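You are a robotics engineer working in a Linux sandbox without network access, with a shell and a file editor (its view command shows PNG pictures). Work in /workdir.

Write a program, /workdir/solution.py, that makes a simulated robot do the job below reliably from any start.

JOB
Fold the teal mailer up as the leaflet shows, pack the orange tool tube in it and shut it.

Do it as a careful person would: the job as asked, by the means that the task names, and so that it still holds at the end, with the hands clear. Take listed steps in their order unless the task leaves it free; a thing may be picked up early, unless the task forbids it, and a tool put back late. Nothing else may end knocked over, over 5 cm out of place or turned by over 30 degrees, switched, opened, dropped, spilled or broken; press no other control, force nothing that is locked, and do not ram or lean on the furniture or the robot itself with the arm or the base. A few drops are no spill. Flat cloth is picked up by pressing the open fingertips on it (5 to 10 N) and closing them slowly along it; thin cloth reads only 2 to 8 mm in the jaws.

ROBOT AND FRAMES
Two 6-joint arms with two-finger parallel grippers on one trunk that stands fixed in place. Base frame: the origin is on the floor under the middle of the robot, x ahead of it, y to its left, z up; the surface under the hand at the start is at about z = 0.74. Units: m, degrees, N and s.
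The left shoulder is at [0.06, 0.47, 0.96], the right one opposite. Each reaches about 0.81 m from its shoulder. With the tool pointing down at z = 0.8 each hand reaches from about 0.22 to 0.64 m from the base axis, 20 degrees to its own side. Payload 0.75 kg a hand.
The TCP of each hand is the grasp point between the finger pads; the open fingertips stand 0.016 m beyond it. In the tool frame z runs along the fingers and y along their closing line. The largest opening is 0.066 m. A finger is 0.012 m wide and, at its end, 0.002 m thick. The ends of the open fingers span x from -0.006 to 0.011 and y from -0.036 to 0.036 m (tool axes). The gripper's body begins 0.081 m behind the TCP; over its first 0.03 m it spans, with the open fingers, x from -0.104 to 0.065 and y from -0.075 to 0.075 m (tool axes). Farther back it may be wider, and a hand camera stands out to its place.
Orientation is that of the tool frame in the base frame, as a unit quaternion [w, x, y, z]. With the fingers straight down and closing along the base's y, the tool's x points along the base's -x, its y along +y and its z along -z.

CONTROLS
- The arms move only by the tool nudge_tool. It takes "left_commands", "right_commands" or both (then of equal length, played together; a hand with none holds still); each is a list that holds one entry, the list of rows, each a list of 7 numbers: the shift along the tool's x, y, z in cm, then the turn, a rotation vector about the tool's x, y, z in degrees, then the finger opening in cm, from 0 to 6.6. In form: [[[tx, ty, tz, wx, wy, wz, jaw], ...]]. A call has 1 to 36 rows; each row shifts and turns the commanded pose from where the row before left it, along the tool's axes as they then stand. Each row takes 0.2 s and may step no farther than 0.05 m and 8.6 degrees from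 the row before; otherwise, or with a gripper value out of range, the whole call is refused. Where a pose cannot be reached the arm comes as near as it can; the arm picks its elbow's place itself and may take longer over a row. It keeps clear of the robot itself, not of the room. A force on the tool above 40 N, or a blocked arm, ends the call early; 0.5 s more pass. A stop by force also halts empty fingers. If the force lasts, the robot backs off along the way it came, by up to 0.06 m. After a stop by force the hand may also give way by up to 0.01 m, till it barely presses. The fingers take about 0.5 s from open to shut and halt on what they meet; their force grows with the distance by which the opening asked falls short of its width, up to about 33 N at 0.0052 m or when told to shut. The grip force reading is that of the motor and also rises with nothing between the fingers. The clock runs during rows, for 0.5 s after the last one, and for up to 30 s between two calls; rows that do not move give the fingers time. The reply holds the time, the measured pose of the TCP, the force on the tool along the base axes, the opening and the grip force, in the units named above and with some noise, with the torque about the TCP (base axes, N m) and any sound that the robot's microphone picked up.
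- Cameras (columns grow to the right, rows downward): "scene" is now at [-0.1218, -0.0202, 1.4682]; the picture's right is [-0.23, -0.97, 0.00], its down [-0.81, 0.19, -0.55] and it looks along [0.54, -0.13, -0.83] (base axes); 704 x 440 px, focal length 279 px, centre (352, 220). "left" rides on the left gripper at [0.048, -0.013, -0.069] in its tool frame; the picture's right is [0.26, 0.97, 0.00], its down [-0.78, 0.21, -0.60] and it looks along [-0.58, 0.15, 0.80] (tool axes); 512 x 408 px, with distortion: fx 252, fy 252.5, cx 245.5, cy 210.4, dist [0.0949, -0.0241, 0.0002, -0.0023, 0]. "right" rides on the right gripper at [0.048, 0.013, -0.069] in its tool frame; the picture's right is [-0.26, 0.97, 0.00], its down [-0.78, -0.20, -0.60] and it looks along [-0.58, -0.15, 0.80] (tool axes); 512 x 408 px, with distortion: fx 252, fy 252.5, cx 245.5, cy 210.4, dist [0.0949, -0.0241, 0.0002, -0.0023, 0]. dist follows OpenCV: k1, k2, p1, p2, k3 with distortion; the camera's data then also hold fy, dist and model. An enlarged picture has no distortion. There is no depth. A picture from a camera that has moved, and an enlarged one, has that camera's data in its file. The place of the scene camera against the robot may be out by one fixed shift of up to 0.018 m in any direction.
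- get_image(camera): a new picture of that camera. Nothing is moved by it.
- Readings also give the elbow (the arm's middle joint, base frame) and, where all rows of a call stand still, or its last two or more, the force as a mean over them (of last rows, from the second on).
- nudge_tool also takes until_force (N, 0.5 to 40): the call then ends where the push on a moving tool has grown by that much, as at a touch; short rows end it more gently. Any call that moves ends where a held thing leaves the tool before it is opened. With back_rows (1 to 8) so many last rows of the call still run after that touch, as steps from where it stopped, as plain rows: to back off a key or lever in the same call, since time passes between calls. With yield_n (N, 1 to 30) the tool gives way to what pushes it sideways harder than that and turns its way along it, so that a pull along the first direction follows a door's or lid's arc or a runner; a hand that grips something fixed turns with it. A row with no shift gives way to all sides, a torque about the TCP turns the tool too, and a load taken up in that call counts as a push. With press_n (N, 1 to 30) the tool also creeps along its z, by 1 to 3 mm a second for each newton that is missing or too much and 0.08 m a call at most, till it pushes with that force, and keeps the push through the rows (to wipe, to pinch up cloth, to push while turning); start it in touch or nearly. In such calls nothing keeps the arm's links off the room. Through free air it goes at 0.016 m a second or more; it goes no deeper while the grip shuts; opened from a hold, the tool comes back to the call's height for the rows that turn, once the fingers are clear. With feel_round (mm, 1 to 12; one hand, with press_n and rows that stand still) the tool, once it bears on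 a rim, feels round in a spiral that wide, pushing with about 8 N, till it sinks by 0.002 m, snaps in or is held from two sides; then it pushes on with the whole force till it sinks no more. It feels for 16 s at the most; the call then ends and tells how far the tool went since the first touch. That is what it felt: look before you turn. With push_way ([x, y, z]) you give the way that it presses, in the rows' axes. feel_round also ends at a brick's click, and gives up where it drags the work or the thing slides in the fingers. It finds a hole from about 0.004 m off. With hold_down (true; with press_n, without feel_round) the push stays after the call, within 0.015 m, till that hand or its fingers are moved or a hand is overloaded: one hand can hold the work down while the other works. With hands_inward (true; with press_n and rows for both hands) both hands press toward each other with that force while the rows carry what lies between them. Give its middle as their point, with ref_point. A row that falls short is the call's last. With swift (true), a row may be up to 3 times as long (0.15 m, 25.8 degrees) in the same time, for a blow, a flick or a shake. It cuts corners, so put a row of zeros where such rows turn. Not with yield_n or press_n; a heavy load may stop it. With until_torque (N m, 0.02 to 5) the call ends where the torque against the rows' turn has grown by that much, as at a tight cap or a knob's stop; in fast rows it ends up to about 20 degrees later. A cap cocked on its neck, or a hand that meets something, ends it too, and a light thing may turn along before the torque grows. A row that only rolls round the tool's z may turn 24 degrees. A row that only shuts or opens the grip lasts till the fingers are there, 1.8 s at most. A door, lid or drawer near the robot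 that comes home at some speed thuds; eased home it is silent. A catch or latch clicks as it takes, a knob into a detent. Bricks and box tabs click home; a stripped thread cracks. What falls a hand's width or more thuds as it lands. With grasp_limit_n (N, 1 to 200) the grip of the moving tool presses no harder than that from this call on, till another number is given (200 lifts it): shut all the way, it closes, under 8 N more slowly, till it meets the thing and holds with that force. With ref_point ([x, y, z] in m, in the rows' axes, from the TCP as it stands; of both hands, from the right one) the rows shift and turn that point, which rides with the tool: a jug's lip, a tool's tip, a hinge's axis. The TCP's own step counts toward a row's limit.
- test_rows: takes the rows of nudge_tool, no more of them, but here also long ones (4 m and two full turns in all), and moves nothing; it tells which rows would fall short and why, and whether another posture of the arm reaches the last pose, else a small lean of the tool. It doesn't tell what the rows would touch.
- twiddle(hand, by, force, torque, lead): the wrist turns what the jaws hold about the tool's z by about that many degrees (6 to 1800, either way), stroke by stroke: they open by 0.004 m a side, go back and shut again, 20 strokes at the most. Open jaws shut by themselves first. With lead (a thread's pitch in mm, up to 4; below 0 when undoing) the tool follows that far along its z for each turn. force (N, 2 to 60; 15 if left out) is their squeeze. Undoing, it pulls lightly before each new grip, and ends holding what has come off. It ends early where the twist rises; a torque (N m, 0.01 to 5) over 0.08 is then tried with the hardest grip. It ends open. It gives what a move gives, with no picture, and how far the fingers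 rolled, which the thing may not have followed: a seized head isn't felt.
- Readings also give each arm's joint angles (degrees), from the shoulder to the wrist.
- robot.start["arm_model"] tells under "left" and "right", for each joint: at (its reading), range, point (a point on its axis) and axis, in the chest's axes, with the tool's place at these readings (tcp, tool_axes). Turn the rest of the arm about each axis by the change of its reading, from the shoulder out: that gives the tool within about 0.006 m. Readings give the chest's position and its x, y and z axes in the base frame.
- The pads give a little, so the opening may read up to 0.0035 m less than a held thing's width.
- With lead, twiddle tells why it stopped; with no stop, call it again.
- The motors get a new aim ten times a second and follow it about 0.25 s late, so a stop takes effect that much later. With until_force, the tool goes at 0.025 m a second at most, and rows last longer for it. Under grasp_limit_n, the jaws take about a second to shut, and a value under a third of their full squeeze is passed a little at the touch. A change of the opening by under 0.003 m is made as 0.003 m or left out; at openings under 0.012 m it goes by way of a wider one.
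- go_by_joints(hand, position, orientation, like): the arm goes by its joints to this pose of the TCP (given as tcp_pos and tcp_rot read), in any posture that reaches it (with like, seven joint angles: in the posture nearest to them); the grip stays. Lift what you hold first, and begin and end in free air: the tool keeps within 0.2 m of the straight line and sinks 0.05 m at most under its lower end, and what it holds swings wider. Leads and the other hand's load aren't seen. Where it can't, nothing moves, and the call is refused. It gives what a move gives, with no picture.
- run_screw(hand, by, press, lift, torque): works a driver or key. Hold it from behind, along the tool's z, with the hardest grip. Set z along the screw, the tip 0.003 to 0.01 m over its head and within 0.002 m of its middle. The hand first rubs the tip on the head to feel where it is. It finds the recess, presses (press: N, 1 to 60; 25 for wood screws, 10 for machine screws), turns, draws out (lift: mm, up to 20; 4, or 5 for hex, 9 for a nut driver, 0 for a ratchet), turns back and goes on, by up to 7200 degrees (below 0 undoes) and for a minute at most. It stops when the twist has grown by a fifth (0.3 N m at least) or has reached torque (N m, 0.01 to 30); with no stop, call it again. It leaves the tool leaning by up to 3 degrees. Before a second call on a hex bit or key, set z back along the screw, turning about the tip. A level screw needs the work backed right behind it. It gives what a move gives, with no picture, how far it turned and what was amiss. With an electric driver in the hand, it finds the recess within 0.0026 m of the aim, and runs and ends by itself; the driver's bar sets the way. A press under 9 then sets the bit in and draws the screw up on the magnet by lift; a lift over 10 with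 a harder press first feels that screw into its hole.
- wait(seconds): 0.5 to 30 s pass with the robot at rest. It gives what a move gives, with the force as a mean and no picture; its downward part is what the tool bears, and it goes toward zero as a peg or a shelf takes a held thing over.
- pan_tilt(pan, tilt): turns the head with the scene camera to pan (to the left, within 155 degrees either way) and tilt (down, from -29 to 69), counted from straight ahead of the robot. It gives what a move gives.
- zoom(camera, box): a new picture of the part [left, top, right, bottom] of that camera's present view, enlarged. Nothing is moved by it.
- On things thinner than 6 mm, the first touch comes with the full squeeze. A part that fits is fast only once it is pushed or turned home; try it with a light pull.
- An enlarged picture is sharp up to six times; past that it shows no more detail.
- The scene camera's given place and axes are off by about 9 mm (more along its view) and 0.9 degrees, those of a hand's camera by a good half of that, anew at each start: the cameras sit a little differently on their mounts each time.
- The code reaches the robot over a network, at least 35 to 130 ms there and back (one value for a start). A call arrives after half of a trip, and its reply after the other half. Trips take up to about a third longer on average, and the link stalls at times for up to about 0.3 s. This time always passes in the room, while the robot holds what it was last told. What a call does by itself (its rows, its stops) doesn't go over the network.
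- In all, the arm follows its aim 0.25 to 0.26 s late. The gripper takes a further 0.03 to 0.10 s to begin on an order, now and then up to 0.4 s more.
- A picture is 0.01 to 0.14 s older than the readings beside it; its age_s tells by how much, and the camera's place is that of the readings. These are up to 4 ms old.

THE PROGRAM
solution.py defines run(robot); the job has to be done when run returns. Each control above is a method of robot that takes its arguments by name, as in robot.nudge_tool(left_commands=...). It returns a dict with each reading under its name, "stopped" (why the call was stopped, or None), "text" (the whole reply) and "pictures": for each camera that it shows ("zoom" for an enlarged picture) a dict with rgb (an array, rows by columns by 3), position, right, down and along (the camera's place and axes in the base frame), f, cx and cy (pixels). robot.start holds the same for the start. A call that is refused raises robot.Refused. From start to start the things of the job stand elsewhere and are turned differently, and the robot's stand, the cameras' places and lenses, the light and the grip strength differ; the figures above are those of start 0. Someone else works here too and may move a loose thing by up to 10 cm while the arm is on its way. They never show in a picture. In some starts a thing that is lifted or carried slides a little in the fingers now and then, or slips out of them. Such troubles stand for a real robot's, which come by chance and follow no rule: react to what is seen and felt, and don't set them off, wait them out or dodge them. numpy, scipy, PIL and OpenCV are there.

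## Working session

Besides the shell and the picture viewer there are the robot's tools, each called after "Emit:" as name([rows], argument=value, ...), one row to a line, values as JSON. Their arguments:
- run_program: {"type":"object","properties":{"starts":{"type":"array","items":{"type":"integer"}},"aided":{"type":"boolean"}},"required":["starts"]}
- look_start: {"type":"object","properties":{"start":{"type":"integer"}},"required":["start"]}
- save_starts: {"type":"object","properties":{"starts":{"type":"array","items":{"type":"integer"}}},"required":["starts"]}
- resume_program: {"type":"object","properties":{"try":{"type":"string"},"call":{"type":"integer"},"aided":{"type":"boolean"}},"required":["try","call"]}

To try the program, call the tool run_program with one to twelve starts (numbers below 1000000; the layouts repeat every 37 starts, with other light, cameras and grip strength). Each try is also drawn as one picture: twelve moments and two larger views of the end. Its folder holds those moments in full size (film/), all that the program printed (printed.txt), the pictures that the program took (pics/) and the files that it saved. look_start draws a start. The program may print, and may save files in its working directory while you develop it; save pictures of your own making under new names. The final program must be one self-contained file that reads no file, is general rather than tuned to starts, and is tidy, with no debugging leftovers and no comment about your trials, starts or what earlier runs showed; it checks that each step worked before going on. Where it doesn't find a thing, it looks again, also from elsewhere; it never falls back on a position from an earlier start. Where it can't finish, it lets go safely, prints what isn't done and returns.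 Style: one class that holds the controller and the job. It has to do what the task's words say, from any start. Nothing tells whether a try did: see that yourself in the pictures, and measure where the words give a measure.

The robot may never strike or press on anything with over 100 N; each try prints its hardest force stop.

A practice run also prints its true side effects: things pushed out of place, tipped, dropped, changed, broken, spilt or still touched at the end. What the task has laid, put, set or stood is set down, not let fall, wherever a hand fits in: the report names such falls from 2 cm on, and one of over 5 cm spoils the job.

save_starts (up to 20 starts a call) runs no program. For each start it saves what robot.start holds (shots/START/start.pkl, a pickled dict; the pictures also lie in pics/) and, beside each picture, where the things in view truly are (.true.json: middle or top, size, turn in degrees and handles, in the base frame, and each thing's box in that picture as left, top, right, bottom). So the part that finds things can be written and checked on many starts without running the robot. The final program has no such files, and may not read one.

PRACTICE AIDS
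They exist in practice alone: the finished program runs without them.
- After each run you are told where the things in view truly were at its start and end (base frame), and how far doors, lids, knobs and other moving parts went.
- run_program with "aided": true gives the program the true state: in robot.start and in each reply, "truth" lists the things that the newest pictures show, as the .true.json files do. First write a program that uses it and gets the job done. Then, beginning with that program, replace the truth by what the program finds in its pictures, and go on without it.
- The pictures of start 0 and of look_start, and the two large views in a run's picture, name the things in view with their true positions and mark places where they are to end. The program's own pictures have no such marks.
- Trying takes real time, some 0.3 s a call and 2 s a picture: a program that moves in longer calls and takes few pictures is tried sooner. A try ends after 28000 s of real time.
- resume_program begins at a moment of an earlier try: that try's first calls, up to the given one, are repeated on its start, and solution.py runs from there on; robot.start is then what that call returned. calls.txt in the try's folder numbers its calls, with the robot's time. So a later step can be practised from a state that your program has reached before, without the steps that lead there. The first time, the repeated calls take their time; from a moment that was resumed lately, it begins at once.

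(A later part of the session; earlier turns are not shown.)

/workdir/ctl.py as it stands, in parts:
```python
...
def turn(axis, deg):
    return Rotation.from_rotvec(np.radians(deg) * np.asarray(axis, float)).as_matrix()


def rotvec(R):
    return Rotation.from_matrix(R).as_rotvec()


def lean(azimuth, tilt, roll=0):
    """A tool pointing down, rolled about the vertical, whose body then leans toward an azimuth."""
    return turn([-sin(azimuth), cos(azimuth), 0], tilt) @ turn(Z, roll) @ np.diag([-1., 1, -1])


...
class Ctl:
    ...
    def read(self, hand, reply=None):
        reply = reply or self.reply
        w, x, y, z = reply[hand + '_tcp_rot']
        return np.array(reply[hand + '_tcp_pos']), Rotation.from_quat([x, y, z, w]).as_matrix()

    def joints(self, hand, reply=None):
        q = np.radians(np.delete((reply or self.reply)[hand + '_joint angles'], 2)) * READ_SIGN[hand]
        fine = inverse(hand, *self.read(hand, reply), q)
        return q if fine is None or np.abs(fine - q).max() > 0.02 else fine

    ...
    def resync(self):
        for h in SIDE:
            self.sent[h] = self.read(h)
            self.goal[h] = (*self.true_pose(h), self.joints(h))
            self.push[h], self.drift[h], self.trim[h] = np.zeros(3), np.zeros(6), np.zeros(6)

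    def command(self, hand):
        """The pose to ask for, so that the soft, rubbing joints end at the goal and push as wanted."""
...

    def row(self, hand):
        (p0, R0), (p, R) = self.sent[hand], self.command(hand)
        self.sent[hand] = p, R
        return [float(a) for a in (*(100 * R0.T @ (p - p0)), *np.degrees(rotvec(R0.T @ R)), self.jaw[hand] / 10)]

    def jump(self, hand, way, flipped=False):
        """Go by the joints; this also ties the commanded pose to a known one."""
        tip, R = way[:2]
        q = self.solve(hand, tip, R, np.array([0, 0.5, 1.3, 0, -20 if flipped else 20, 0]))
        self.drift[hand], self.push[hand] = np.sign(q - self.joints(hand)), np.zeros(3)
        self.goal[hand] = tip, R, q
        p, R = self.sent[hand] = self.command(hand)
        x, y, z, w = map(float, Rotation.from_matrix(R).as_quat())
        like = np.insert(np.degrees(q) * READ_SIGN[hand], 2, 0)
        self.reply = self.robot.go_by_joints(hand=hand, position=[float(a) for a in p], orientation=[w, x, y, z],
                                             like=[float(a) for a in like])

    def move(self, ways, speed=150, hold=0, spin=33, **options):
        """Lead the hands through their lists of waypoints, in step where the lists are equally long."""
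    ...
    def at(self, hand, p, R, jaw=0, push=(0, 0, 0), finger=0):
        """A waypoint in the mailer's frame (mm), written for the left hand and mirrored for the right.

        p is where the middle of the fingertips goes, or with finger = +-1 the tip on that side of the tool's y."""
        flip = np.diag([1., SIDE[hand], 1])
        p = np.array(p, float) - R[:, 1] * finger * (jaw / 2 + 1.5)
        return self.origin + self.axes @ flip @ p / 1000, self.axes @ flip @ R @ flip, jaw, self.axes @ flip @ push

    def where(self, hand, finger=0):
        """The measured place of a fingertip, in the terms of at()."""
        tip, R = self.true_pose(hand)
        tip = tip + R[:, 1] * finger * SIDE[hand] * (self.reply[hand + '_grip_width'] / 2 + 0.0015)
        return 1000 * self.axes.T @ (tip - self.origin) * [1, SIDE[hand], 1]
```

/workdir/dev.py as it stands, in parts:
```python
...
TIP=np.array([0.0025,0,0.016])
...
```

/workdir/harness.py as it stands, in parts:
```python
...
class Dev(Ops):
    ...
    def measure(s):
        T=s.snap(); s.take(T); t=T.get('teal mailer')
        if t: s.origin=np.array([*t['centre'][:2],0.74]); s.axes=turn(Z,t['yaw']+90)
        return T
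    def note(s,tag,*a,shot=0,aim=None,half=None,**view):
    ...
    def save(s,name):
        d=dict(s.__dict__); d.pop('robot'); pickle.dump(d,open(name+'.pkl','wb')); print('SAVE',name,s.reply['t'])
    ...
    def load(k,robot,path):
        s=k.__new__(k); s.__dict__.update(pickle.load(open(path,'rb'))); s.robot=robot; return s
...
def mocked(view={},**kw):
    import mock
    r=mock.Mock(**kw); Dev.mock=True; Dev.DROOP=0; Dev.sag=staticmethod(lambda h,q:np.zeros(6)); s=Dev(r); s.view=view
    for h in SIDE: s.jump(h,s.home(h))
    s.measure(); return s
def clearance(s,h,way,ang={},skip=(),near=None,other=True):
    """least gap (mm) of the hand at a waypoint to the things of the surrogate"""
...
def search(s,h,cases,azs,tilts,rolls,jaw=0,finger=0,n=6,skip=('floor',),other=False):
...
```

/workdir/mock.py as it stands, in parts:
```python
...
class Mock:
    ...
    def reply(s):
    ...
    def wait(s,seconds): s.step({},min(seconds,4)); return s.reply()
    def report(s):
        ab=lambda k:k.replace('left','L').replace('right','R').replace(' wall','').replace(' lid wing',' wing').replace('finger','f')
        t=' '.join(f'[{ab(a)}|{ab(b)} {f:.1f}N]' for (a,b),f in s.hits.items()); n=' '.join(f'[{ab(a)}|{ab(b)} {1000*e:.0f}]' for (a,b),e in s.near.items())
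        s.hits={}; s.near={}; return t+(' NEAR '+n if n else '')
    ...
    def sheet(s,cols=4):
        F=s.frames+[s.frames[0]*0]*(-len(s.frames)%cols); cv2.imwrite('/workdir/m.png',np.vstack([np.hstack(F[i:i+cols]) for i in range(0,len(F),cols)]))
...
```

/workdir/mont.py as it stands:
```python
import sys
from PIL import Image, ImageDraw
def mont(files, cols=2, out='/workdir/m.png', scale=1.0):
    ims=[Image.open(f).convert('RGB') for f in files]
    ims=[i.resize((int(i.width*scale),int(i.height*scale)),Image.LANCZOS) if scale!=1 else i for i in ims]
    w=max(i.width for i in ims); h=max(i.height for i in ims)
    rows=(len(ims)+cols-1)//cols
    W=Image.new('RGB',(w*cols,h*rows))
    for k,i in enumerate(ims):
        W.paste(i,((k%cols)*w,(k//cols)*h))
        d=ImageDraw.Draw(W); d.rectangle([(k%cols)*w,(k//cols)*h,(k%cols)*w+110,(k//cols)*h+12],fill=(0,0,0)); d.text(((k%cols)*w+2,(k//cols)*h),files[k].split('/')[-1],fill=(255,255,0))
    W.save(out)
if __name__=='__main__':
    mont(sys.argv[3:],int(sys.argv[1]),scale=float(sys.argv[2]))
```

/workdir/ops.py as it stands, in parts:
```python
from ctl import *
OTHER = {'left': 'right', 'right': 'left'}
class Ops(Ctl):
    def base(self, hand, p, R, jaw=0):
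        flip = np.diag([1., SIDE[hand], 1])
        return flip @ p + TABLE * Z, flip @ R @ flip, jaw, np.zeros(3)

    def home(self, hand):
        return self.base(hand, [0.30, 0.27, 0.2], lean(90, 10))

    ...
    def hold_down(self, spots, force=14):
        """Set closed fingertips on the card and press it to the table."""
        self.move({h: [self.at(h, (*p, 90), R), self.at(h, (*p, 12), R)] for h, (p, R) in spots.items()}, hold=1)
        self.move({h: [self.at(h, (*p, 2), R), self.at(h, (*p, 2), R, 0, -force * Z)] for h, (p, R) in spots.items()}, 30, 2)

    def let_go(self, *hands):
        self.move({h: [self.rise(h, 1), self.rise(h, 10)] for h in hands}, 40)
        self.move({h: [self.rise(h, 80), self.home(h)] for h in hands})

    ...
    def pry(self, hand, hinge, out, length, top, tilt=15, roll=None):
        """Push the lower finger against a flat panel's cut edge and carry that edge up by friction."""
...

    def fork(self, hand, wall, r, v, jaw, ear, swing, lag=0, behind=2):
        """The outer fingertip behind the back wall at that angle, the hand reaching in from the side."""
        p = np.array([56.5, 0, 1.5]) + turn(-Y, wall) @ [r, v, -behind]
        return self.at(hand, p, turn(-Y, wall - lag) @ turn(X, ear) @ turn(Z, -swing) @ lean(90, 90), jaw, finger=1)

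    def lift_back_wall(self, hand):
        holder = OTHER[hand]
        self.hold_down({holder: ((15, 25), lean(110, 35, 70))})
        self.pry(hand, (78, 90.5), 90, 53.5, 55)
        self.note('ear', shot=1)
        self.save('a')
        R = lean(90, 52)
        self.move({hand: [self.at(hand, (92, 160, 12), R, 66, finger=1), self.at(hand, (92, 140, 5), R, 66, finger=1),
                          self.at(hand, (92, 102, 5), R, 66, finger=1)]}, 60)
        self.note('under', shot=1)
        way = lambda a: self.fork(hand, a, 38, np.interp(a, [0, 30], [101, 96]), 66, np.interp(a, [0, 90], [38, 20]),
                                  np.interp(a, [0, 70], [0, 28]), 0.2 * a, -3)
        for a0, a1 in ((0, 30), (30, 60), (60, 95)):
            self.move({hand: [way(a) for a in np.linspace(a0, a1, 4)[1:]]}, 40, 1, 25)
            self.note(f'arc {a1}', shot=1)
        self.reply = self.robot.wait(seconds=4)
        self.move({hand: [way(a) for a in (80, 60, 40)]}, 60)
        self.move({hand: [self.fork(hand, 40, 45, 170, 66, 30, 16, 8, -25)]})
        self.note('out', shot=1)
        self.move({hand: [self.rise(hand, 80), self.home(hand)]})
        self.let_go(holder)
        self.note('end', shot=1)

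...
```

```bash
cd /workdir && ls runs/002_start4/pics runs/003_start4/pics runs/004_start4/pics | head -60; cat shots/0/pics/000_scene.true.json | head -c 5000
```

```text
runs/002_start4/pics:
000_left.json
000_left.png
000_right.json
000_right.png
000_scene.json
000_scene.png
001_zoom.json
001_zoom.png
002_zoom.json
002_zoom.png
003_zoom.json
003_zoom.png
004_zoom.json
004_zoom.png
005_zoom.json
005_zoom.png
006_zoom.json
006_zoom.png
007_zoom.json
007_zoom.png
008_scene.json
008_scene.png

runs/003_start4/pics:
000_left.json
000_left.png
000_right.json
000_right.png
000_scene.json
000_scene.png
025_zoom.json
025_zoom.png
026_right.json
026_right.png
029_zoom.json
029_zoom.png
030_right.json
030_right.png
034_zoom.json
034_zoom.png
035_right.json
035_right.png
038_zoom.json
038_zoom.png
039_right.json
039_right.png

runs/004_start4/pics:
000_left.json
000_left.png
000_right.json
000_right.png
000_scene.json
000_scene.png
002_zoom.json
002_zoom.png
003_zoom.json
003_zoom.png
004_zoom.json
{"time_s": 0.0, "things": [{"name": "teal mailer", "centre": [0.336, -0.045, 0.741], "size": [0.186, 0.113, 0.003], "yaw": -96.0, "tilt": 0, "foot_top_z": [0.74, 0.743], "box": [298, 211, 361, 249]}, {"name": "orange tool tube", "centre": [0.52, 0.147, 0.753], "size": [0.131, 0.027, 0.027], "yaw": -12.0, "tilt": 0, "foot_top_z": [0.74, 0.767], "box": [253, 175, 269, 210]}, {"name": "teal mailer inside", "top": [0.34, -0.046, 0.743], "size": [0.142, 0.086], "yaw": -96.0}, {"name": "drilled hub", "centre": [0.439, 0.688, 0.754], "size": [0.086, 0.077, 0.028], "yaw": -110.0, "tilt": 0, "foot_top_z": [0.74, 0.768], "box": [66, 234, 99, 259]}, {"name": "pin block", "centre": [0.478, 0.585, 0.752], "size": [0.04, 0.116, 0.024], "yaw": -90.0, "tilt": 0, "foot_top_z": [0.74, 0.764], "box":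 [102, 210, 130, 247]}, {"name": "teal mailer right outer wall", "centre": [0.323, -0.165, 0.741], "moves": "turns", "axis": [-0.99, 0.11, 0.0], "pivot": [0.326, -0.138, 0.741], "now": -0.0, "shut_open": [90.0, 0.0], "box": [356, 209, 379, 243]}, {"name": "teal mailer right wall top", "centre": [0.32, -0.194, 0.741], "moves": "turns", "axis": [-0.99, 0.11, 0.0], "pivot": [0.32, -0.191, 0.741], "now": 0.0, "shut_open": [90.0, 0.0], "box": [373, 210, 381, 240]}, {"name": "teal mailer right inner wall", "centre": [0.317, -0.224, 0.741], "handles": [[0.315, -0.242, 0.741]], "moves": "turns", "axis": [-0.99, 0.11, 0.0], "pivot": [0.319, -0.198, 0.741], "now": 0.0, "shut_open": [90.0, 0.0], "box": [375, 209, 397, 239]}, {"name": "teal mailer right front ear", "centre": [0.242, -0.151, 0.741], "handles": [[0.244, -0.171, 0.741]], "moves": "turns", "axis": [-0.99, 0.11, 0.0], "pivot": [0.243, -0.126, 0.741], "now": -0.0, "shut_open": [90.0, 0.0], "box": [360, 241, 379, 257]}, {"name": "teal mailer right back ear", "centre": [0.405, -0.168, 0.741], "handles": [[0.399, -0.187, 0.741]], "moves": "turns", "axis": [-0.99, 0.11, 0.0], "pivot": [0.41, -0.144, 0.741], "now": 0.0, "shut_open": [90.0, 0.0], "box": [354, 198, 371, 211]}, {"name": "teal mailer front wall", "centre": [0.254, -0.037, 0.741], "moves": "turns", "axis": [0.11, 0.99, 0.0], "pivot": [0.28, -0.039, 0.741], "now": 0.0, "shut_open": [90.0, 0.0], "box": [299, 242, 362, 265]}, {"name": "studded hub", "centre": [0.457, 0.967, 0.764], "size": [0.086, 0.077, 0.049], "yaw": -76.0, "tilt": 0, "foot_top_z": [0.74, 0.789]}, {"name": "teal mailer back wall", "centre": [0.419, -0.054, 0.741], "moves": "turns", "axis": [-0.11, -0.99, 0.0], "pivot": [0.392, -0.052, 0.741], "now": -0.0, "shut_open": [90.0, 0.0], "box": [298, 198,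 355, 217]}, {"name": "teal mailer right lid wing", "centre": [0.49, -0.164, 0.741], "handles": [[0.5, -0.182, 0.741]], "moves": "turns", "axis": [-0.99, 0.11, 0.0], "pivot": [0.489, -0.144, 0.741], "now": 0.0, "shut_open": [90.0, 0.0], "box": [348, 175, 362, 198]}, {"name": "teal mailer lid", "centre": [0.499, -0.063, 0.741], "moves": "turns", "axis": [-0.11, -0.99, 0.0], "pivot": [0.445, -0.057, 0.741], "now": -0.0, "shut_open": [90.0, 0.0], "box": [300, 174, 351, 203]}, {"name": "teal mailer left outer wall", "centre": [0.349, 0.074, 0.741], "moves": "turns", "axis": [0.99, -0.11, 0.0], "pivot": [0.346, 0.047, 0.741], "now": -0.0, "shut_open": [90.0, 0.0], "box": [279, 217, 298, 251]}]}
```

View /workdir/runs/024_start18/film.png

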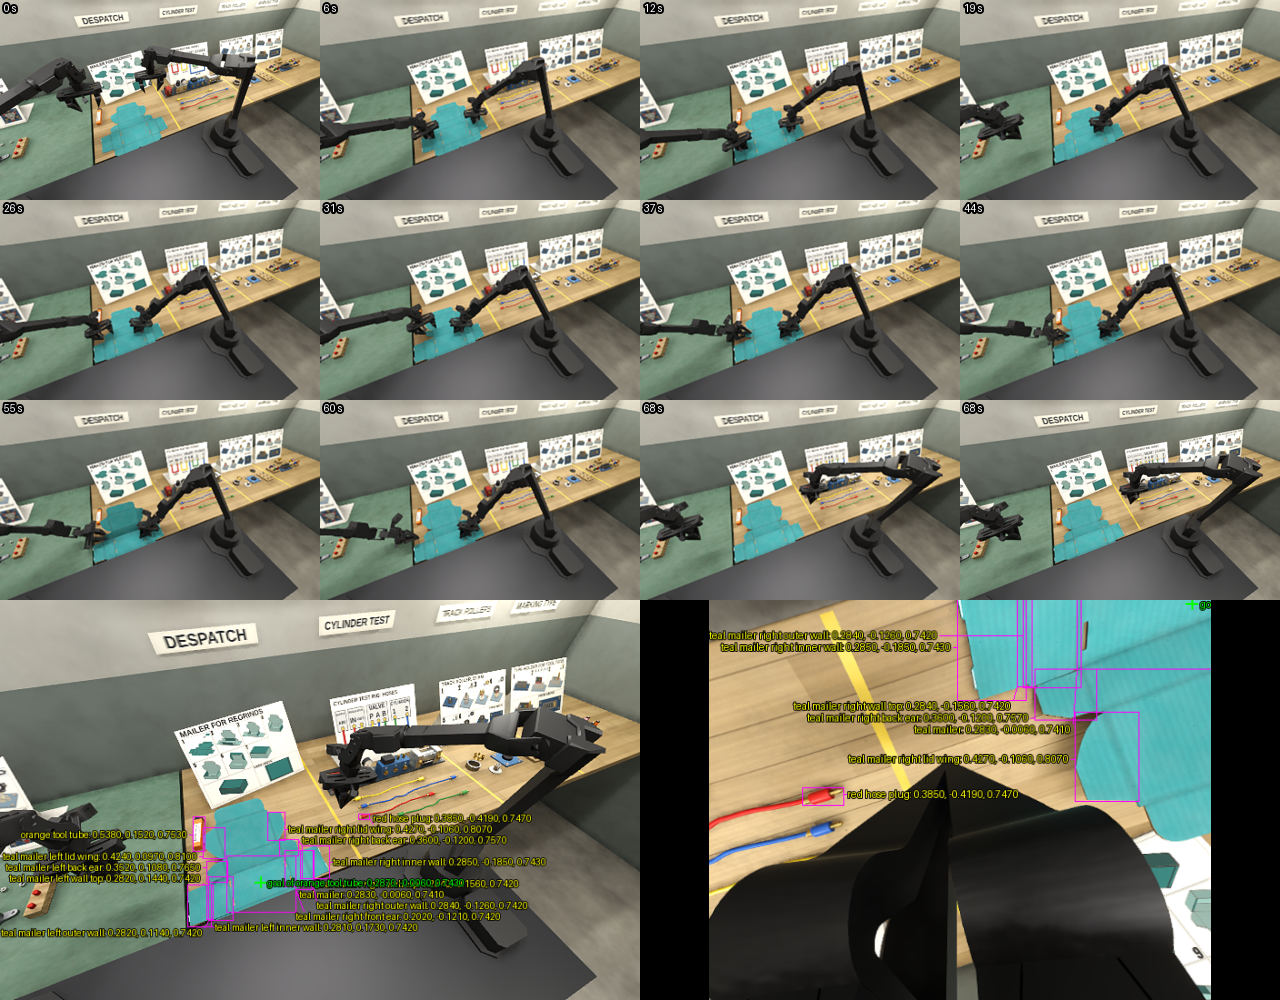

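```bash
cd /workdir && python3 mont.py 2 0.9 runs/002_start4/pics/00[1-4]_zoom.png
```

```text
(no output)
```

View /workdir/m.png

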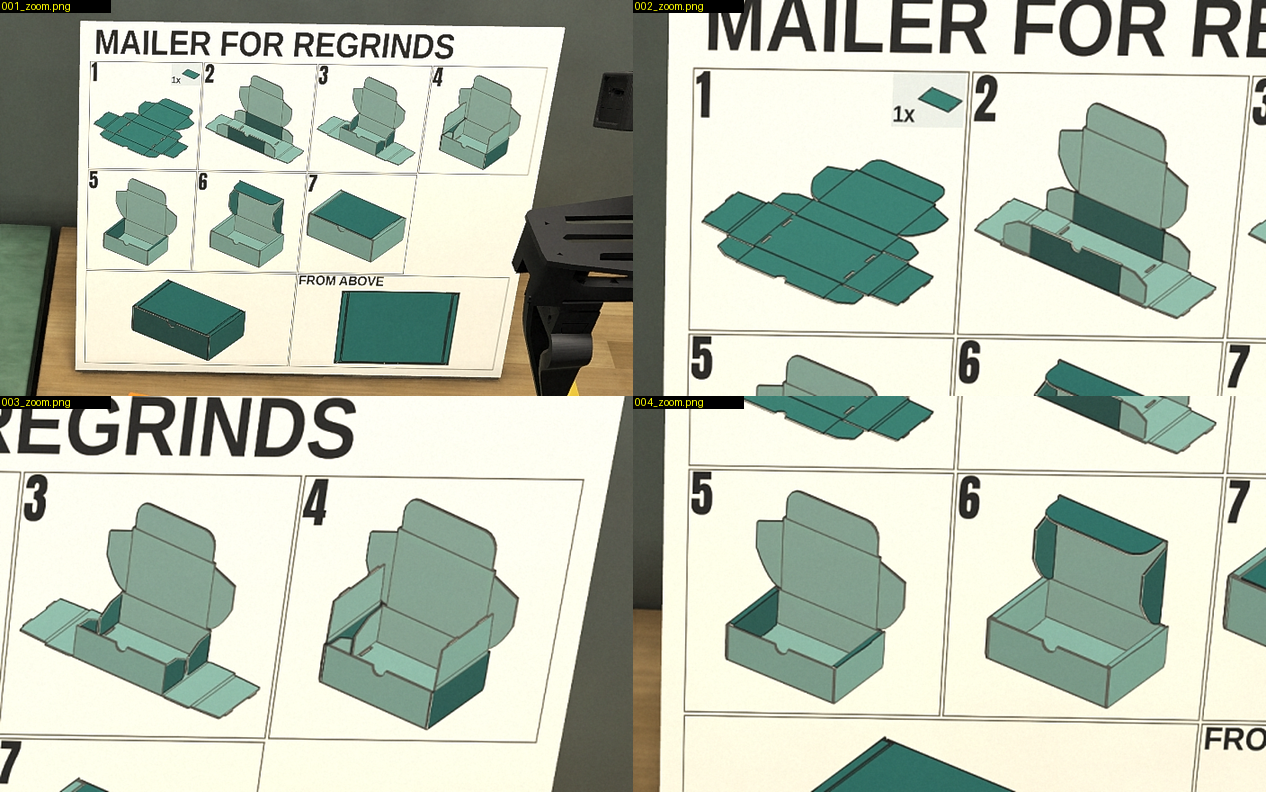

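```bash
cd /workdir && cat runs/024_start18/calls.txt | head -30; sed -i 's/self.hold_down({holder: ((15, 25), lean(110, 35, 70))})/self.hold_down({holder: ((-10, 50), lean(90, 40, 35))})/' ops.py
cat > m1.py <<'E'
from harness import *
s=mocked(dict(az=150,el=25,half=0.2),x=0.28)
s.save=lambda n:None
s.lift_back_wall('left')
s.robot.sheet(4)
E
time python3 m1.py
```

```text
1 1.5 s go_by_joints
2 3.4 s go_by_joints
3 3.5 s zoom
4 6.5 s nudge_tool
5 8.3 s nudge_tool
6 11.7 s nudge_tool
7 13.1 s nudge_tool
8 15.7 s nudge_tool
9 15.7 s zoom
10 15.8 s zoom
11 19.0 s nudge_tool
12 21.0 s nudge_tool
13 23.8 s nudge_tool
14 25.6 s nudge_tool
15 27.2 s nudge_tool
16 31.3 s nudge_tool
17 32.6 s nudge_tool
18 32.7 s zoom
19 34.3 s nudge_tool
20 35.9 s nudge_tool
21 37.5 s nudge_tool
22 39.6 s nudge_tool
23 39.6 s zoom
24 41.6 s nudge_tool
25 41.7 s zoom
26 44.3 s nudge_tool
27 44.4 s zoom
28 47.0 s nudge_tool
29 47.1 s zoom
30 49.1 s nudge_tool
pry 0.1 3.1 |  | M[1 2 0] -0 t0 lerr[-1  4  1] rerr[1 5 3] [floor|R f1 25.8N] [L f1|table 19.8N] [L back ear|L f1 6.5N]
top  | lbe=18 | M[1 1 0] -0 t0 lerr[-1 -3  3] rerr[2 6 3] [floor|R f1 23.7N] [L back ear|L f1 9.1N]
ear  | lbe=18 | M[1 1 0] -0 t0 rerr[2 6 3] [floor|R f1 21.8N]
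under  | lbe=31 | M[1 1 0] -0 t0 rerr[2 6 3] [floor|R f1 21.6N] [L back ear|L f1 0.5N]
arc 30  | bw=22 lbe=61 l=-3 | M[1 1 0] -0 t0 lerr[ 0  3 -2] rerr[2 6 3] [floor|R f1 21.4N] [L back ear|L f1 2.6N]
arc 60  | bw=45 lbe=71 l=-3 row=1 | M[1 1 0] -0 t0 lerr[ 3  3 -1] rerr[2 6 3] [floor|R f1 21.3N] [L back ear|L f1 2.4N]
arc 95  | bw=28 lbe=87 l=-3 row=1 | M[1 1 0] -0 t0 rerr[2 6 3] [floor|R f1 21.3N] [L back ear|L f1 2.9N]
out  | bw=20 lbe=52 l=-3 row=1 | M[1 1 0] -0 t0 rerr[2 6 3] [floor|R f1 21.3N] [L back ear|L f1 1.7N]
end  | bw=19 lbe=52 l=-3 | M[1 1 0] -0 t0 lerr[ 1 -1  6] [floor|R f1 21.1N]
real	0m4.541s
user	0m4.276s
sys	0m0.175s
```

View /workdir/m.png

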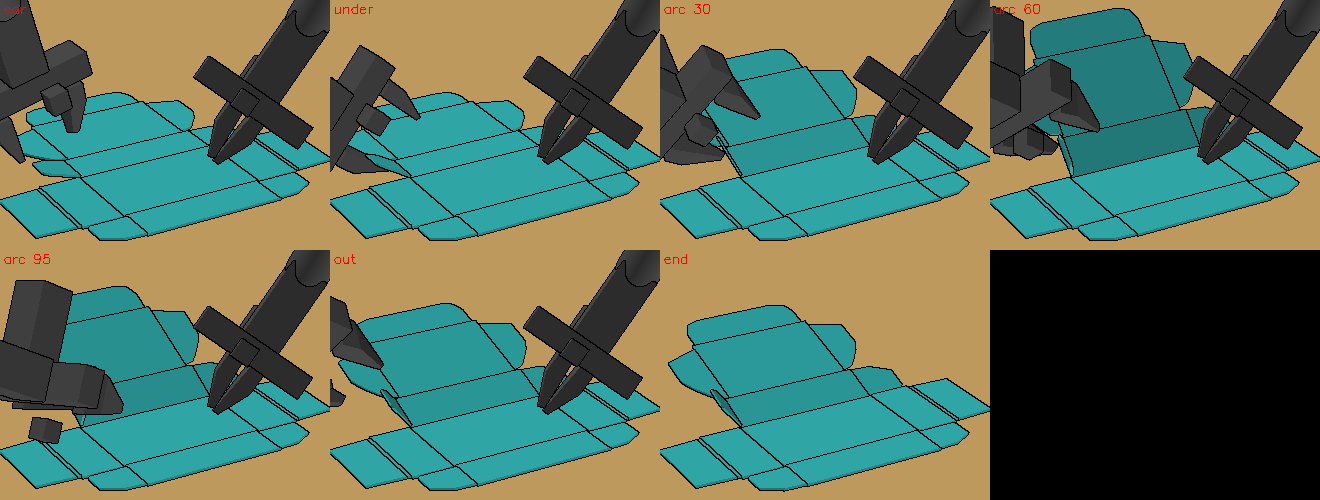

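```bash
cd /workdir && cat > m1.py <<'E'
from harness import *
for x,yaw in((0.30,0),(0.33,20),(0.35,35),(0.35,50)):
  s=mocked(x=x,y=-0.02,yaw=yaw,ang={'back wall':45})
  s.robot.m.geom('leaflet').pos[0]=0.595
  for v in(60,20):
    for a in(45,60,90):
        p=np.array([56.5,0,1.5])+turn(-Y,a)@[55,v,-10]
        print(x,yaw,'v',v,'a',a,end=' '); search(s,'left',[(p,{'back wall':a})],range(0,91,10),range(30,86,5),range(-180,180,20),skip=(),n=1); 
E
time python3 m1.py
```

```text
0.3 0 v 60 a 45    -8 50 75 -160 cam|table [-30  70  56 -72  89 157]
0.3 0 v 60 a 60    6 40 65 -160 finger-1|left lid wing [-32  68  49 -60  93 142]
0.3 0 v 60 a 90    26 40 70 -120 rail|left lid wing [-33  65  57 -64  93 106]
0.3 0 v 20 a 45    -27 60 80 -140 finger-1|left lid wing [-33  69  61 -84  82 150]
0.3 0 v 20 a 60    -3 50 60 0 rail|tuck flap [-36  65  53 -61  80 -13]
0.3 0 v 20 a 90    22 40 65 -120 rail|lid [-37  68  47 -62  90  98]
0.33 20 v 60 a 45    -3 30 70 -160 finger-1|left lid wing [-27  64  63 -67  87 140]
0.33 20 v 60 a 60    16 30 65 -180 finger1|lid [-29  59  69 -64  83 159]
0.33 20 v 60 a 90    29 20 65 -120 finger1|lid [-32  61  61 -60  91  87]
0.33 20 v 20 a 45    -13 40 75 -160 d405|left lid wing [-29  66  64 -78  81 149]
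0.33 20 v 20 a 60    2 30 50 0 cam|lid [-34  60  57 -51  77 -35]
0.33 20 v 20 a 90    28 20 60 -100 finger-1|lid [-35  67  46 -57  91  57]
0.35 35 v 60 a 45    0 20 70 -180 cam|table [-25  59  75 -69  83 155]
0.35 35 v 60 a 60    14 40 70 -180 cam|table [-27  48  99  91 -67   5]
0.35 35 v 60 a 90    28 10 60 -100 finger-1|lid [-32  55  71 -58  82  58]
0.35 35 v 20 a 45    -10 20 60 0 d405|table [-29  62  63 -62  78 -37]
0.35 35 v 20 a 60    3 10 45 0 cam|tuck flap [-34  59  56 -45  80 -54]
0.35 35 v 20 a 90    28 10 55 80 rail|lid [ -34   59   61  -54   82 -130]
0.35 50 v 60 a 45    0 20 70 -180 cam|table [-26  49 100  96 -70 -13]
0.35 50 v 60 a 60    16 30 65 -180 d405|left lid wing [-29  42 110  85 -59  -1]
0.35 50 v 60 a 90    29 0 55 80 rail|tuck flap [ -33   46   87  -59   71 -130]
0.35 50 v 20 a 45    -8 20 75 160 d405|tuck flap [-26  56  89  94 -74   3]
0.35 50 v 20 a 60    11 20 70 160 d405|lid [-28  52  91  96 -69   0]
0.35 50 v 20 a 90    28 0 55 100 rail|tuck flap [ -34   52   74  -58   74 -156]
real	0m28.456s
user	0m28.165s
sys	0m0.082s
```

```bash
cd /workdir && cat > m1.py <<'E'
from harness import *
import itertools
s=mocked(x=0.36,y=-0.02,yaw=0,ang={'back wall':45})
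s.robot.m.geom('leaflet').pos[0]=0.595
for a in(45,70,90,110,130,147):
  for J in((0,),(30,45,66)):
    res=[]
    for jaw,ear,sw,lag in itertools.product(J,range(-40,21,10),range(0,61,10),range(-30,91,15)):
        c=clearance(s,'left',s.fork('left',a,42,78,jaw,ear,sw,lag,8),{'back wall':a},other=False)
        if c[2] is not None and abs(c[2][[3,5]]).max()<165 and c[2][4]>15: res.append((c[0],jaw,ear,sw,lag,c[1],c[2]))
    res.sort(key=lambda r:-r[0])
    for r in res[:2]: print(a,*r)
E
time python3 m1.py
```

```text
45 -10 0 -20 20 -30 cam|table [-25  67  64 -80  80 115]
45 -10 0 -10 40 -15 finger-1|left back ear [-27  64  59 -64  77  86]
45 15 66 -20 30 -15 finger1|back wall [-26  64  66 -73  84 101]
45 14 66 0 30 0 rail|left lid wing [-27  57  77 -78  73  82]
70 5 0 -30 20 -15 finger-1|left lid wing [-26  66  61 -73  84 122]
70 5 0 -20 30 15 rail|table [-26  70  55 -75  88  92]
70 21 66 -30 30 0 cam|table [-26  62  66 -68  87 111]
70 21 66 0 20 0 cam|left inner wall [-29  48  98 -98  62 124]
90 17 0 -30 30 15 finger-1|back wall [-28  64  61 -67  85 111]
90 16 0 -30 40 15 finger-1|back wall [-29  61  60 -58  82 106]
90 25 66 -10 20 30 cam|left inner wall [-27  53  90 -89  75 112]
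90 21 45 -40 30 15 finger1|back wall [-27  66  56 -64  94 114]
110 20 0 -40 60 45 finger-1|back wall [-34  70  36 -44  98  94]
110 19 0 -40 40 30 finger-1|back wall [-31  62  57 -54  85 112]
110 30 66 -20 30 30 finger1|left back ear [-30  48  91 -75  68 125]
110 29 45 -30 30 15 finger1|lid [-30  48  87 -68  66 135]
130 20 0 -40 60 45 finger-1|back wall [-38  50  68 -35  70 105]
130 19 0 -40 40 30 finger-1|back wall [-35  48  79 -51  63 127]
130 30 66 -30 40 30 rail|left lid wing [-35  40  97 -63  51 135]
130 22 45 -40 20 15 finger1|back wall [-31  48  88 -66  65 154]
147 27 0 -40 60 45 finger-1|lid [-43  41  86 -30  47 109]
147 21 0 -40 50 30 finger1|back wall [-43  37  96 -42  34 126]
147 20 45 -40 30 30 finger1|back wall [-35  42  96 -64  51 153]
147 19 66 -40 40 45 finger1|back wall [-35  43  93 -55  56 136]
real	0m6.509s
user	0m6.334s
sys	0m0.108s
```

```bash
cd /workdir && python3 - <<'E'
import re
s=open('ops.py').read()
i=s.index('    def fork(')
s=s[:i]+'''    def fork(self, hand, wall, r, v, behind, table, jaw=66):
        """The outer fingertip behind the back wall at that angle, the open hand reaching in from the side."""
        rise, swing, lag = (np.interp(wall, table[0], row) for row in table[1:])
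        p = np.array([56.5, 0, 1.5]) + turn(-Y, wall) @ [r, v, -behind]
        return self.at(hand, p, turn(-Y, wall - lag) @ turn(X, rise) @ turn(Z, -swing) @ lean(90, 90), jaw, finger=1)

    def lift_back_wall(self, hand):
        holder = OTHER[hand]
        self.hold_down({holder: ((-10, 50), lean(90, 40, 35))})
        self.pry(hand, (78, 90.5), 90, 53.5, 50)
        self.note('ear', shot=1)
        self.save('a')
        table = (0, 20, 45, 80), (31, 24, 5, -10), (0, 3, 20, 26), (0, 5, 5, 15)
        way = lambda a, v, behind=2, r=39: self.fork(hand, a, r, v, behind, table)
        self.move({hand: [way(0, 165, -14), way(0, 145, -3), way(0, 120, -1), way(0, 89, 0)]}, 50, 1)
        self.note('under', *self.where(hand, 1), shot=1)
        self.move({hand: [way(a, 88) for a in (10, 20, 30, 38)]}, 25, 3)
        self.note('up', *self.where(hand, 1), shot=1)
        self.move({hand: [way(20, 92), way(7, 96), way(7, 77)]}, 30, 1)
        self.note('in', *self.where(hand, 1), shot=1)
        for a0, a1 in ((7, 45), (45, 85)):
            self.move({hand: [way(a, 77) for a in np.linspace(a0, a1, 5)[1:]]}, 40, 1, 25)
            self.note(f'arc {a1}', *self.where(hand, 1), shot=1)
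        self.reply = self.robot.wait(seconds=5)
        self.move({hand: [way(a, 77) for a in (70, 55, 45)] + [way(45, 77, 12), way(45, 165, 0, 70)]}, 60)
        self.note('out', shot=1)
        self.move({hand: [self.rise(hand, 80), self.home(hand)]})
        self.let_go(holder)
        self.note('end', shot=1)
'''
s=s.replace("OTHER = {","OTHER = {")
open('ops.py','w').write(s)
E
cat > m1.py <<'E'
from harness import *
s=mocked(dict(az=150,el=25,half=0.2),x=0.28)
s.save=lambda n:None
s.lift_back_wall('left')
s.robot.sheet(4)
E
time python3 m1.py
```

```text
pry 0.1 3.1 |  | M[1 2 0] -0 t0 lerr[-1  4  1] rerr[1 5 3] [floor|R f1 25.8N] [L f1|table 19.8N] [L back ear|L f1 6.5N]
top  | lbe=18 | M[1 1 0] -0 t0 lerr[-1 -4  5] rerr[2 6 3] [floor|R f1 23.7N] [L back ear|L f1 9.1N]
ear  | lbe=18 | M[1 1 0] -0 t0 rerr[2 6 3] [floor|R f1 21.8N]
under 95.9 94.3 0.2 | bw=1 lbe=28 l=-2 | M[1 1 0] -0 t0 lerr[ 1  5 -2] rerr[2 6 3] [floor|R f1 21.6N] [L f1|table 14.5N] [L back ear|L f1 1.0N]
up 93.1 93.0 19.3 | bw=32 lbe=19 l=-3 | M[2 1 0] -1 t0 lerr[ 5  5 -4] rerr[2 6 3] [floor|R f1 21.5N] [back|L f1 4.6N] [L back ear|L f1 4.6N] NEAR [L rail|table 1]
in 95.8 79.6 0.5 | bw=14 lbe=26 l=-4 row=1 | M[2 1 0] -1 t0 lerr[ 1  2 -4] rerr[2 6 3] [floor|R f1 21.4N] [back|L f1 3.7N] [L back ear|L f1 2.4N] [L f1|table 6.2N] NEAR [L rail|table 1]
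arc 45 84.0 77.7 22.1 | bw=46 lbe=18 l=-3 row=1 | M[1 1 0] -1 t0 lerr[-1  0 -5] rerr[2 6 3] [floor|R f1 21.2N] [back|L f1 3.0N] [L back ear|L f1 0.2N] NEAR [L rail|table 1]
arc 85 65.8 80.9 36.7 | bw=75 lbe=19 l=-1 | M[-1  3  0] 1 t0 lerr[ 4  3 -3] rerr[1 7 3] [floor|R f1 21.0N] [back|L f1 3.9N] NEAR [L rail|table 6]
out  | bw=41 lbe=18 l=-3 row=1 | M[-2  3  0] 1 t0 rerr[1 7 3] [floor|R f1 21.2N] [back|L f1 2.7N] NEAR [L rail|table 5]
end  | bw=41 lbe=18 l=-3 | M[-2  2  0] 1 t0 [floor|R f1 21.1N]
real	0m5.200s
user	0m5.197s
sys	0m0.084s
```

```bash
cd /workdir && sed -i 's/(31, 24, 5, -10), (0, 3, 20, 26)/(34, 28, 10, -6), (0, 3, 20, 26)/' ops.py && cat > solution.py <<'E'
import sys; sys.path.insert(0,'/workdir')
from harness import *
def run(robot):
    s=Dev.load(robot,'/workdir/runs/024_start18/s.pkl')
    s.lift_back_wall('left'); s.measure(); s.save('b')
E
```

```text
(no output)
```

Emit:
resume_program(try="024_start18", call=10, aided=true)

```text
start 18: the program ran to its end; ended at 66 s after 26 calls; force stops 0; side effects: none; picture: runs/025_start18/film.png
truly, at the start (base frame, m): teal mailer middle [0.322, -0.048, 0.741], turned -89.0 degrees; orange tool tube middle [0.538, 0.152, 0.753], turned -7.0 degrees; teal mailer inside top [0.326, -0.048, 0.743], turned -89.0 degrees; teal mailer right back ear middle [0.406, -0.161, 0.741], turned to 0.0 degrees (shut 90.0, open 0.0); teal mailer right wall top middle [0.325, -0.198, 0.741], turned to 0.0 degrees (shut 90.0, open 0.0); teal mailer right outer wall middle [0.325, -0.168, 0.741], turned to -0.0 degrees (shut 90.0, open 0.0); teal mailer right inner wall middle [0.326, -0.228, 0.741], turned to 0.0 degrees (shut 90.0, open 0.0); teal mailer left wall top middle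 [0.319, 0.101, 0.741], turned to 0.0 degrees (shut 90.0, open 0.0); teal mailer left inner wall middle [0.319, 0.131, 0.741], turned to 0.0 degrees (shut 90.0, open 0.0); teal mailer left outer wall middle [0.32, 0.072, 0.741], turned to -0.0 degrees (shut 90.0, open 0.0); teal mailer right lid wing middle [0.49, -0.146, 0.741], turned to 0.0 degrees (shut 90.0, open 0.0); teal mailer right front ear middle [0.243, -0.165, 0.741], turned to -0.0 degrees (shut 90.0, open 0.0); teal mailer left back ear middle [0.402, 0.068, 0.741], turned to 0.0 degrees (shut 90.0, open 0.0); teal mailer back wall middle [0.406, -0.047, 0.741], turned to -0.0 degrees (shut 90.0, open 0.0); teal mailer left front ear middle [0.238, 0.065, 0.741], turned to -0.0 degrees (shut 90.0, open 0.0); teal mailer lid middle [0.487, -0.045, 0.741], turned to -0.0 degrees (shut 90.0, open 0.0)
truly, at the end (base frame, m): teal mailer middle [0.276, -0.003, 0.741], turned -86.0 degrees; orange tool tube middle [0.538, 0.152, 0.753], turned -7.0 degrees; teal mailer inside top [0.28, -0.003, 0.743], turned -86.0 degrees; teal mailer left inner wall middle [0.263, 0.176, 0.742], turned to -0.0 degrees (shut 90.0, open 0.0); teal mailer right inner wall middle [0.29, -0.182, 0.743], turned to -0.0 degrees (shut 90.0, open 0.0); teal mailer left back ear middle [0.341, 0.115, 0.763], turned to 24.0 degrees (shut 90.0, open 0.0); teal mailer left wall top middle [0.265, 0.146, 0.742], turned to 0.5 degrees (shut 90.0, open 0.0); teal mailer right wall top middle [0.287, -0.152, 0.742], turned to 0.5 degrees (shut 90.0, open 0.0); teal mailer left lid wing middle [0.417, 0.109, 0.8], turned to 1.4 degrees (shut 90.0, open 0.0); teal mailer left outer wall middle [0.268, 0.117, 0.742], turned to 0.1 degrees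 (shut 90.0, open 0.0); teal mailer right outer wall middle [0.285, -0.123, 0.742], turned to 0.7 degrees (shut 90.0, open 0.0); teal mailer right back ear middle [0.363, -0.112, 0.755], turned to 0.0 degrees (shut 90.0, open 0.0); red hose plug middle [0.385, -0.419, 0.747], turned 0.0 degrees; teal mailer right lid wing middle [0.433, -0.093, 0.799], turned to 0.0 degrees (shut 90.0, open 0.0); teal mailer right front ear middle [0.203, -0.123, 0.742], turned to 0.0 degrees (shut 90.0, open 0.0); blue hose plug middle [0.43, -0.444, 0.747], turned 0.0 degrees
truly, parts that move: teal mailer right back ear turns from 90 (shut) to 0 (open) degrees: 0 at the start, 0 to 0.1 on the way, 0 at the end; teal mailer right wall top turns from 90 (shut) to 0 (open) degrees: 0 at the start, 0 to 0.5 on the way, 0.5 at the end; teal mailer right outer wall turns from 90 (shut) to 0 (open) degrees: -0 at the start, -0.1 to 0.8 on the way, 0.7 at the end; teal mailer right inner wall turns from 90 (shut) to 0 (open) degrees: 0 at the start, 0 to 0 on the way, -0 at the end; teal mailer left wall top turns from 90 (shut) to 0 (open) degrees: 0 at the start, 0 to 0.5 on the way, 0.5 at the end; teal mailer left inner wall turns from 90 (shut) to 0 (open) degrees: 0 at the start, 0 to 0 on the way, -0 at the end; teal mailer left outer wall turns from 90 (shut) to 0 (open) degrees: -0 at the start, -0.1 to 0.1 on the way, 0.1 at the end; teal mailer right lid wing turns from 90 (shut) to 0 (open) degrees: 0 at the start, 0 to 0 on the way, 0 at the end
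pry 0.5 0.5 lerr[3 2 1] rerr[4 1 2]
top  lerr[3 0 1] rerr[4 1 2]
ear  | lbe=23 | M[0 1 0] -1 t0 rerr[4 1 2]
SAVE a 32.8
under 101.0 94.1 1.2 | bw=2 lbe=36 | M[1 0 0] -1 t0 lerr[ 6  5 -1] rerr[5 0 2]
up 94.1 95.6 15.7 | bw=24 lbe=31 | M[0 1 1] 0 t0 lerr[ 6  6 -8] rerr[4 1 2]
in 101.2 84.1 1.7 | bw=12 lbe=29 | M[0 1 0] -1 t0 lerr[ 6  7 -3] rerr[4 1 2]
arc 45 89.3 81.9 19.5 | bw=35 lbe=24 row=1 | M[-2  2  1] 0 t1 lerr[ 4  4 -8] rerr[3 2 2]
arc 85 69.1 83.0 31.7 | bw=64 lbe=24 row=1 | M[-6  2  0] 3 t0 lerr[ 7  5 -8] rerr[1 2 2]
out  | bw=32 lbe=24 llw=1 row=1 | M[-7  2  0] 3 t0 rerr[0 3 2]
end  | lbe=24 llw=1 row=1 | M[-7  2  0] 3 t0
SAVE b 65.9
```

```bash
cd /workdir && cat > m1.py <<'E'
from harness import *
import json
rng=np.random.default_rng(0)
s=mocked(x=0.32,y=-0.02,yaw=0); s.robot.m.geom('leaflet').pos[0]=0.58
C=np.array([0.048,-0.013,-0.069]); A=np.array([-0.58,0.15,0.80])
V=[]
while len(V)<45:
    az,tilt,roll=rng.uniform(30,200),rng.uniform(5,80),rng.uniform(-130,130)
    R=lean(az,tilt,roll); a=R@A
    if a[2]>-0.45: continue
    D=rng.uniform(200,300); p=np.array([rng.uniform(0,60),rng.uniform(-20,60),0])-a*D+1000*R@(TIP-C)
    if p[2]<55: continue
    c=clearance(s,'left',s.at('left',p,R,66),other=False)
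    if c[0]<35 or abs(c[2][[3,5]]).max()>150 or not 20<c[2][4]<118 or c[2][2]<40 or c[2][2]>150: continue
    V.append((p,R,c[2]))
O=[V.pop(int(np.argmin([v[1][2,2] for v in V])))]
while V: O.append(V.pop(int(np.argmin([abs(v[2]-O[-1][2]).max() for v in V]))))
print(np.array([v[2] for v in O]).T)
for p,R,q in O: s.move({'left':[s.at('left',p,R,66)]},200); t=s.robot.report(); t and print(q,t)
print(s.reply['t'])
pickle.dump([(p,R) for p,R,q in O],open('views.pkl','wb'))
E
time python3 m1.py
```

```text
[[ -62  -56  -41  -39  -43  -54  -67  -69  -66  -76  -66  -69  -74  -57  -61  -49  -56  -39  -32  -33  -33  -55  -60  -37  -49  -59  -33  -30  -22  -40  -43  -43  -68  -70  -73  -39  -55  -51  -63
   -69  -79  -74  -76  -44  -33]
 [  13   20   33   33   28    9   10   21   24   21   30   22   16   38   50   39   32   41   38   41   38   22   27   15   18    9   43   42   41   23   17   13   27   35   42   43   51   47   36
    42   27   30   24   35   17]
 [ 102  100   82   92  106  123  118  105  103  103   95   94  107   71   50   67   87   80   80   83   91  105  104  126  128  127   94   92   78   99  117  126   86   86   77   70   42   45   77
    67   86   90  103   79  111]
 [  -6  -23  -34  -44  -50  -24   14   29   28   32    4   -9   11  -18  -10  -24  -31  -55  -56  -64  -69  -41  -48  -88 -103  -93  -78  -77  -32  -12  -23  -30   41   51   52  -58  -21  -19    1
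    15   21   28   30  -38  -75]
 [  63   54   74   65   49   32   43   48   47   63   43   49   50   54   76   75   53   67   80   76   62   33   23   52   29   21   73   74   89   54   33   21   41   46   44   66   77   72   45
    60   49   40   24   46   35]
 [ -13  -25  -10   11   24   21  -11    6   13  -10  -41  -51  -54  -88  -68  -62  -58  -63  -50  -48  -43  -22  -30   14   38    9    4   -2   70   92   82   72  136  131  142  -90 -112 -142 -135
  -125 -143 -148 -133 -143 -103]]
[-62  13 102  -6  63 -13] [leaflet|tuck flap 2201.2N]
[-56  20 100 -23  54 -25] [leaflet|tuck flap 2161.2N]
[-41  33  82 -34  74 -10] [leaflet|tuck flap 2140.2N]
[-39  33  92 -44  65  11] [leaflet|tuck flap 2065.9N]
[-43  28 106 -50  49  24] [leaflet|tuck flap 2066.9N]
[-54   9 123 -24  32  21] [leaflet|tuck flap 2155.2N]
[-67  10 118  14  43 -11] [leaflet|tuck flap 2168.1N]
[-69  21 105  29  48   6] [leaflet|tuck flap 2108.0N]
[-66  24 103  28  47  13] [leaflet|tuck flap 2053.9N]
[-76  21 103  32  63 -10] [leaflet|tuck flap 2053.9N]
[-66  30  95   4  43 -41] [leaflet|tuck flap 2053.9N]Traceback (most recent call last):
  File "/workdir/m1.py", line 19, in <module>
    for p,R,q in O: s.move({'left':[s.at('left',p,R,66)]},200); t=s.robot.report(); t and print(q,t)
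                    ~~~~~~^^^^^^^^^^^^^^^^^^^^^^^^^^^^^^^^^^^^
  File "/workdir/ctl.py", line 182, in move
    self.reply = self.robot.nudge_tool(**{h + '_commands': [r] for h, r in rows.items()}, **options)
                 ~~~~~~~~~~~~~~~~~~~~~^^^^^^^^^^^^^^^^^^^^^^^^^^^^^^^^^^^^^^^^^^^^^^^^^^^^^^^^^^^^^^
  File "/workdir/mock.py", line 111, in nudge_tool
    if np.linalg.norm(w[:3])>5 or np.linalg.norm(w[3:6])>8.6 and np.linalg.norm(w[3:5])>1e-6: raise s.Refused(f'row {w}')
                                                                                              ^^^^^^^^^^^^^^^^^^^^^^^^^^^
mock.Mock.Refused: row [-0.35  -2.465 -4.468  4.861 -0.329 -5.272  6.6  ]

real	0m2.870s
user	0m2.416s
sys	0m0.154s
```

```bash
cd /workdir && sed -i "s/pos\[0\]=0.58/pos[0]=0.625/; s/a\[2\]>-0.45/a[2]>-0.4/; s/R,66)\]},200)/R,66)]},150)/; s/rng.uniform(30,200),rng.uniform(5,80)/rng.uniform(30,240),80*rng.uniform()**0.5/; s/c\[0\]<35/c[0]<40/" m1.py && python3 m1.py | tail -12
cat > solution.py <<'E'
import sys; sys.path.insert(0,'/workdir')
from harness import *
def run(robot):
    s=Dev(robot); s.cam=robot.start['pictures']['scene']
    for h in('right','left'): s.jump(h,s.base(h,[0.28,0.42,0.25],lean(90,10),66))
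    T=s.measure(); M=(s.origin.copy(),s.axes.copy()); s.origin=np.array([0.31,s.origin[1],0.74]); s.axes=np.eye(3)
    log=[]
    for h in SIDE:
        for p,R in pickle.load(open('/workdir/views.pkl','rb')):
            try: s.move({h:[s.at(h,p,R,66)]},140,1)
            except Trouble as e: print(h,e); s.resync(); continue
            r=robot.get_image(camera=h); c=r['pictures'][h]; rep={k:v for k,v in s.reply.items() if k not in('pictures','truth')}
            log.append(dict(h=h,goal=s.goal[h][2],sent=s.sent[h],drift=s.drift[h].copy(),reply=rep,q=s.joints(h),c={**c,'rgb':cv2.imencode('.png',c['rgb'])[1]}))
        s.move({h:[s.rise(h,60)]}); s.jump(h,s.base(h,[0.28,0.42,0.25],lean(90,10),66))
    pickle.dump((M,log),open('log.pkl','wb'))
import cv2
E
```

```text
[[ -68  -68  -60  -80  -73  -61  -37  -29  -31  -35  -31  -25  -29  -30  -31  -27  -31  -44  -43  -43  -35  -49  -47  -47  -40  -39  -52  -48  -55  -45  -45  -48  -45  -36  -45  -29  -26  -33  -34
   -66  -70  -64  -55  -34  -83]
 [  12   13    5   40   58   46   30   43   38   42   38   53   56   40   35   22   18   26    6   22   53   29   24   36   30   39   25   27   15   17   19   14   10   32   31   40   38   40   59
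    19   48   48   26   21   53]
 [ 109  121  132   74   41   61   96   88   96   82   82   61   64  105  106  122  128  114  137  110   71   84   90   74   84   72   90  104  114  113  104  114  135  116  128   94   89   91   53
    96   59   42  101  110   52]
 [  13   31   46   37   35   13  -28  -54  -59  -56  -47  -54  -51  -89  -89  -93 -112 -127 -147  -88  -65  -37  -41  -42  -48  -41  -30  -61  -65  -48  -46  -31  -77  -78 -124  -74  -66  -71  -64
    -4   20    3  -46  -29   58]
 [  57   29   25   84   95   79   66   75   70   78   82  104  100   72   60   63   46   28   30   27   62   44   39   58   63   77   58   45   31   49   54   44   34   51   54   76   82   68   88
    32   60   73   26   41   76]
 [  -7    1   17    3   47   49   65   53   31    7    4    3   33   17  -15  -24  -46  -52  -31  -88 -126 -118 -115  -88  -65  -46  -44  -24  -18    5   -6   17   54   59   57  -32  -35  -43  -75
  -131 -149 -145  -58  112  132]]Traceback (most recent call last):
  File "/workdir/m1.py", line 19, in <module>
    for p,R,q in O: s.move({'left':[s.at('left',p,R,66)]},150); t=s.robot.report(); t and print(q,t)
                    ~~~~~~^^^^^^^^^^^^^^^^^^^^^^^^^^^^^^^^^^^^
  File "/workdir/ctl.py", line 182, in move
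    self.reply = self.robot.nudge_tool(**{h + '_commands': [r] for h, r in rows.items()}, **options)
                 ~~~~~~~~~~~~~~~~~~~~~^^^^^^^^^^^^^^^^^^^^^^^^^^^^^^^^^^^^^^^^^^^^^^^^^^^^^^^^^^^^^^
  File "/workdir/mock.py", line 111, in nudge_tool
    if np.linalg.norm(w[:3])>5 or np.linalg.norm(w[3:6])>8.6 and np.linalg.norm(w[3:5])>1e-6: raise s.Refused(f'row {w}')
                                                                                              ^^^^^^^^^^^^^^^^^^^^^^^^^^^
mock.Mock.Refused: row [ 0.082 -2.882 -4.108 -0.819  4.237 -3.794  6.6  ]
```

```bash
cd /workdir && python3 - <<'E'
s=open('ctl.py').read()
old=s[s.index("    def row(self"):s.index("    def jump(")]
new='''    def row(self, hand):
        (p0, R0), (p, R) = self.sent[hand], self.command(hand)
        step, twist = p - p0, np.degrees(rotvec(R0.T @ R))
        share = 1 / max(1, np.linalg.norm(step) / 0.049, np.linalg.norm(twist) / 8.5)
        self.sent[hand] = p0 + share * step, R0 @ turn(twist, share)
        return [float(a) for a in (*(100 * share * R0.T @ step), *(share * twist), self.jaw[hand] / 10)]

'''
open('ctl.py','w').write(s.replace(old,new))
E
python3 m1.py | tail -n +13
```

```text
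73.8000000000094
```

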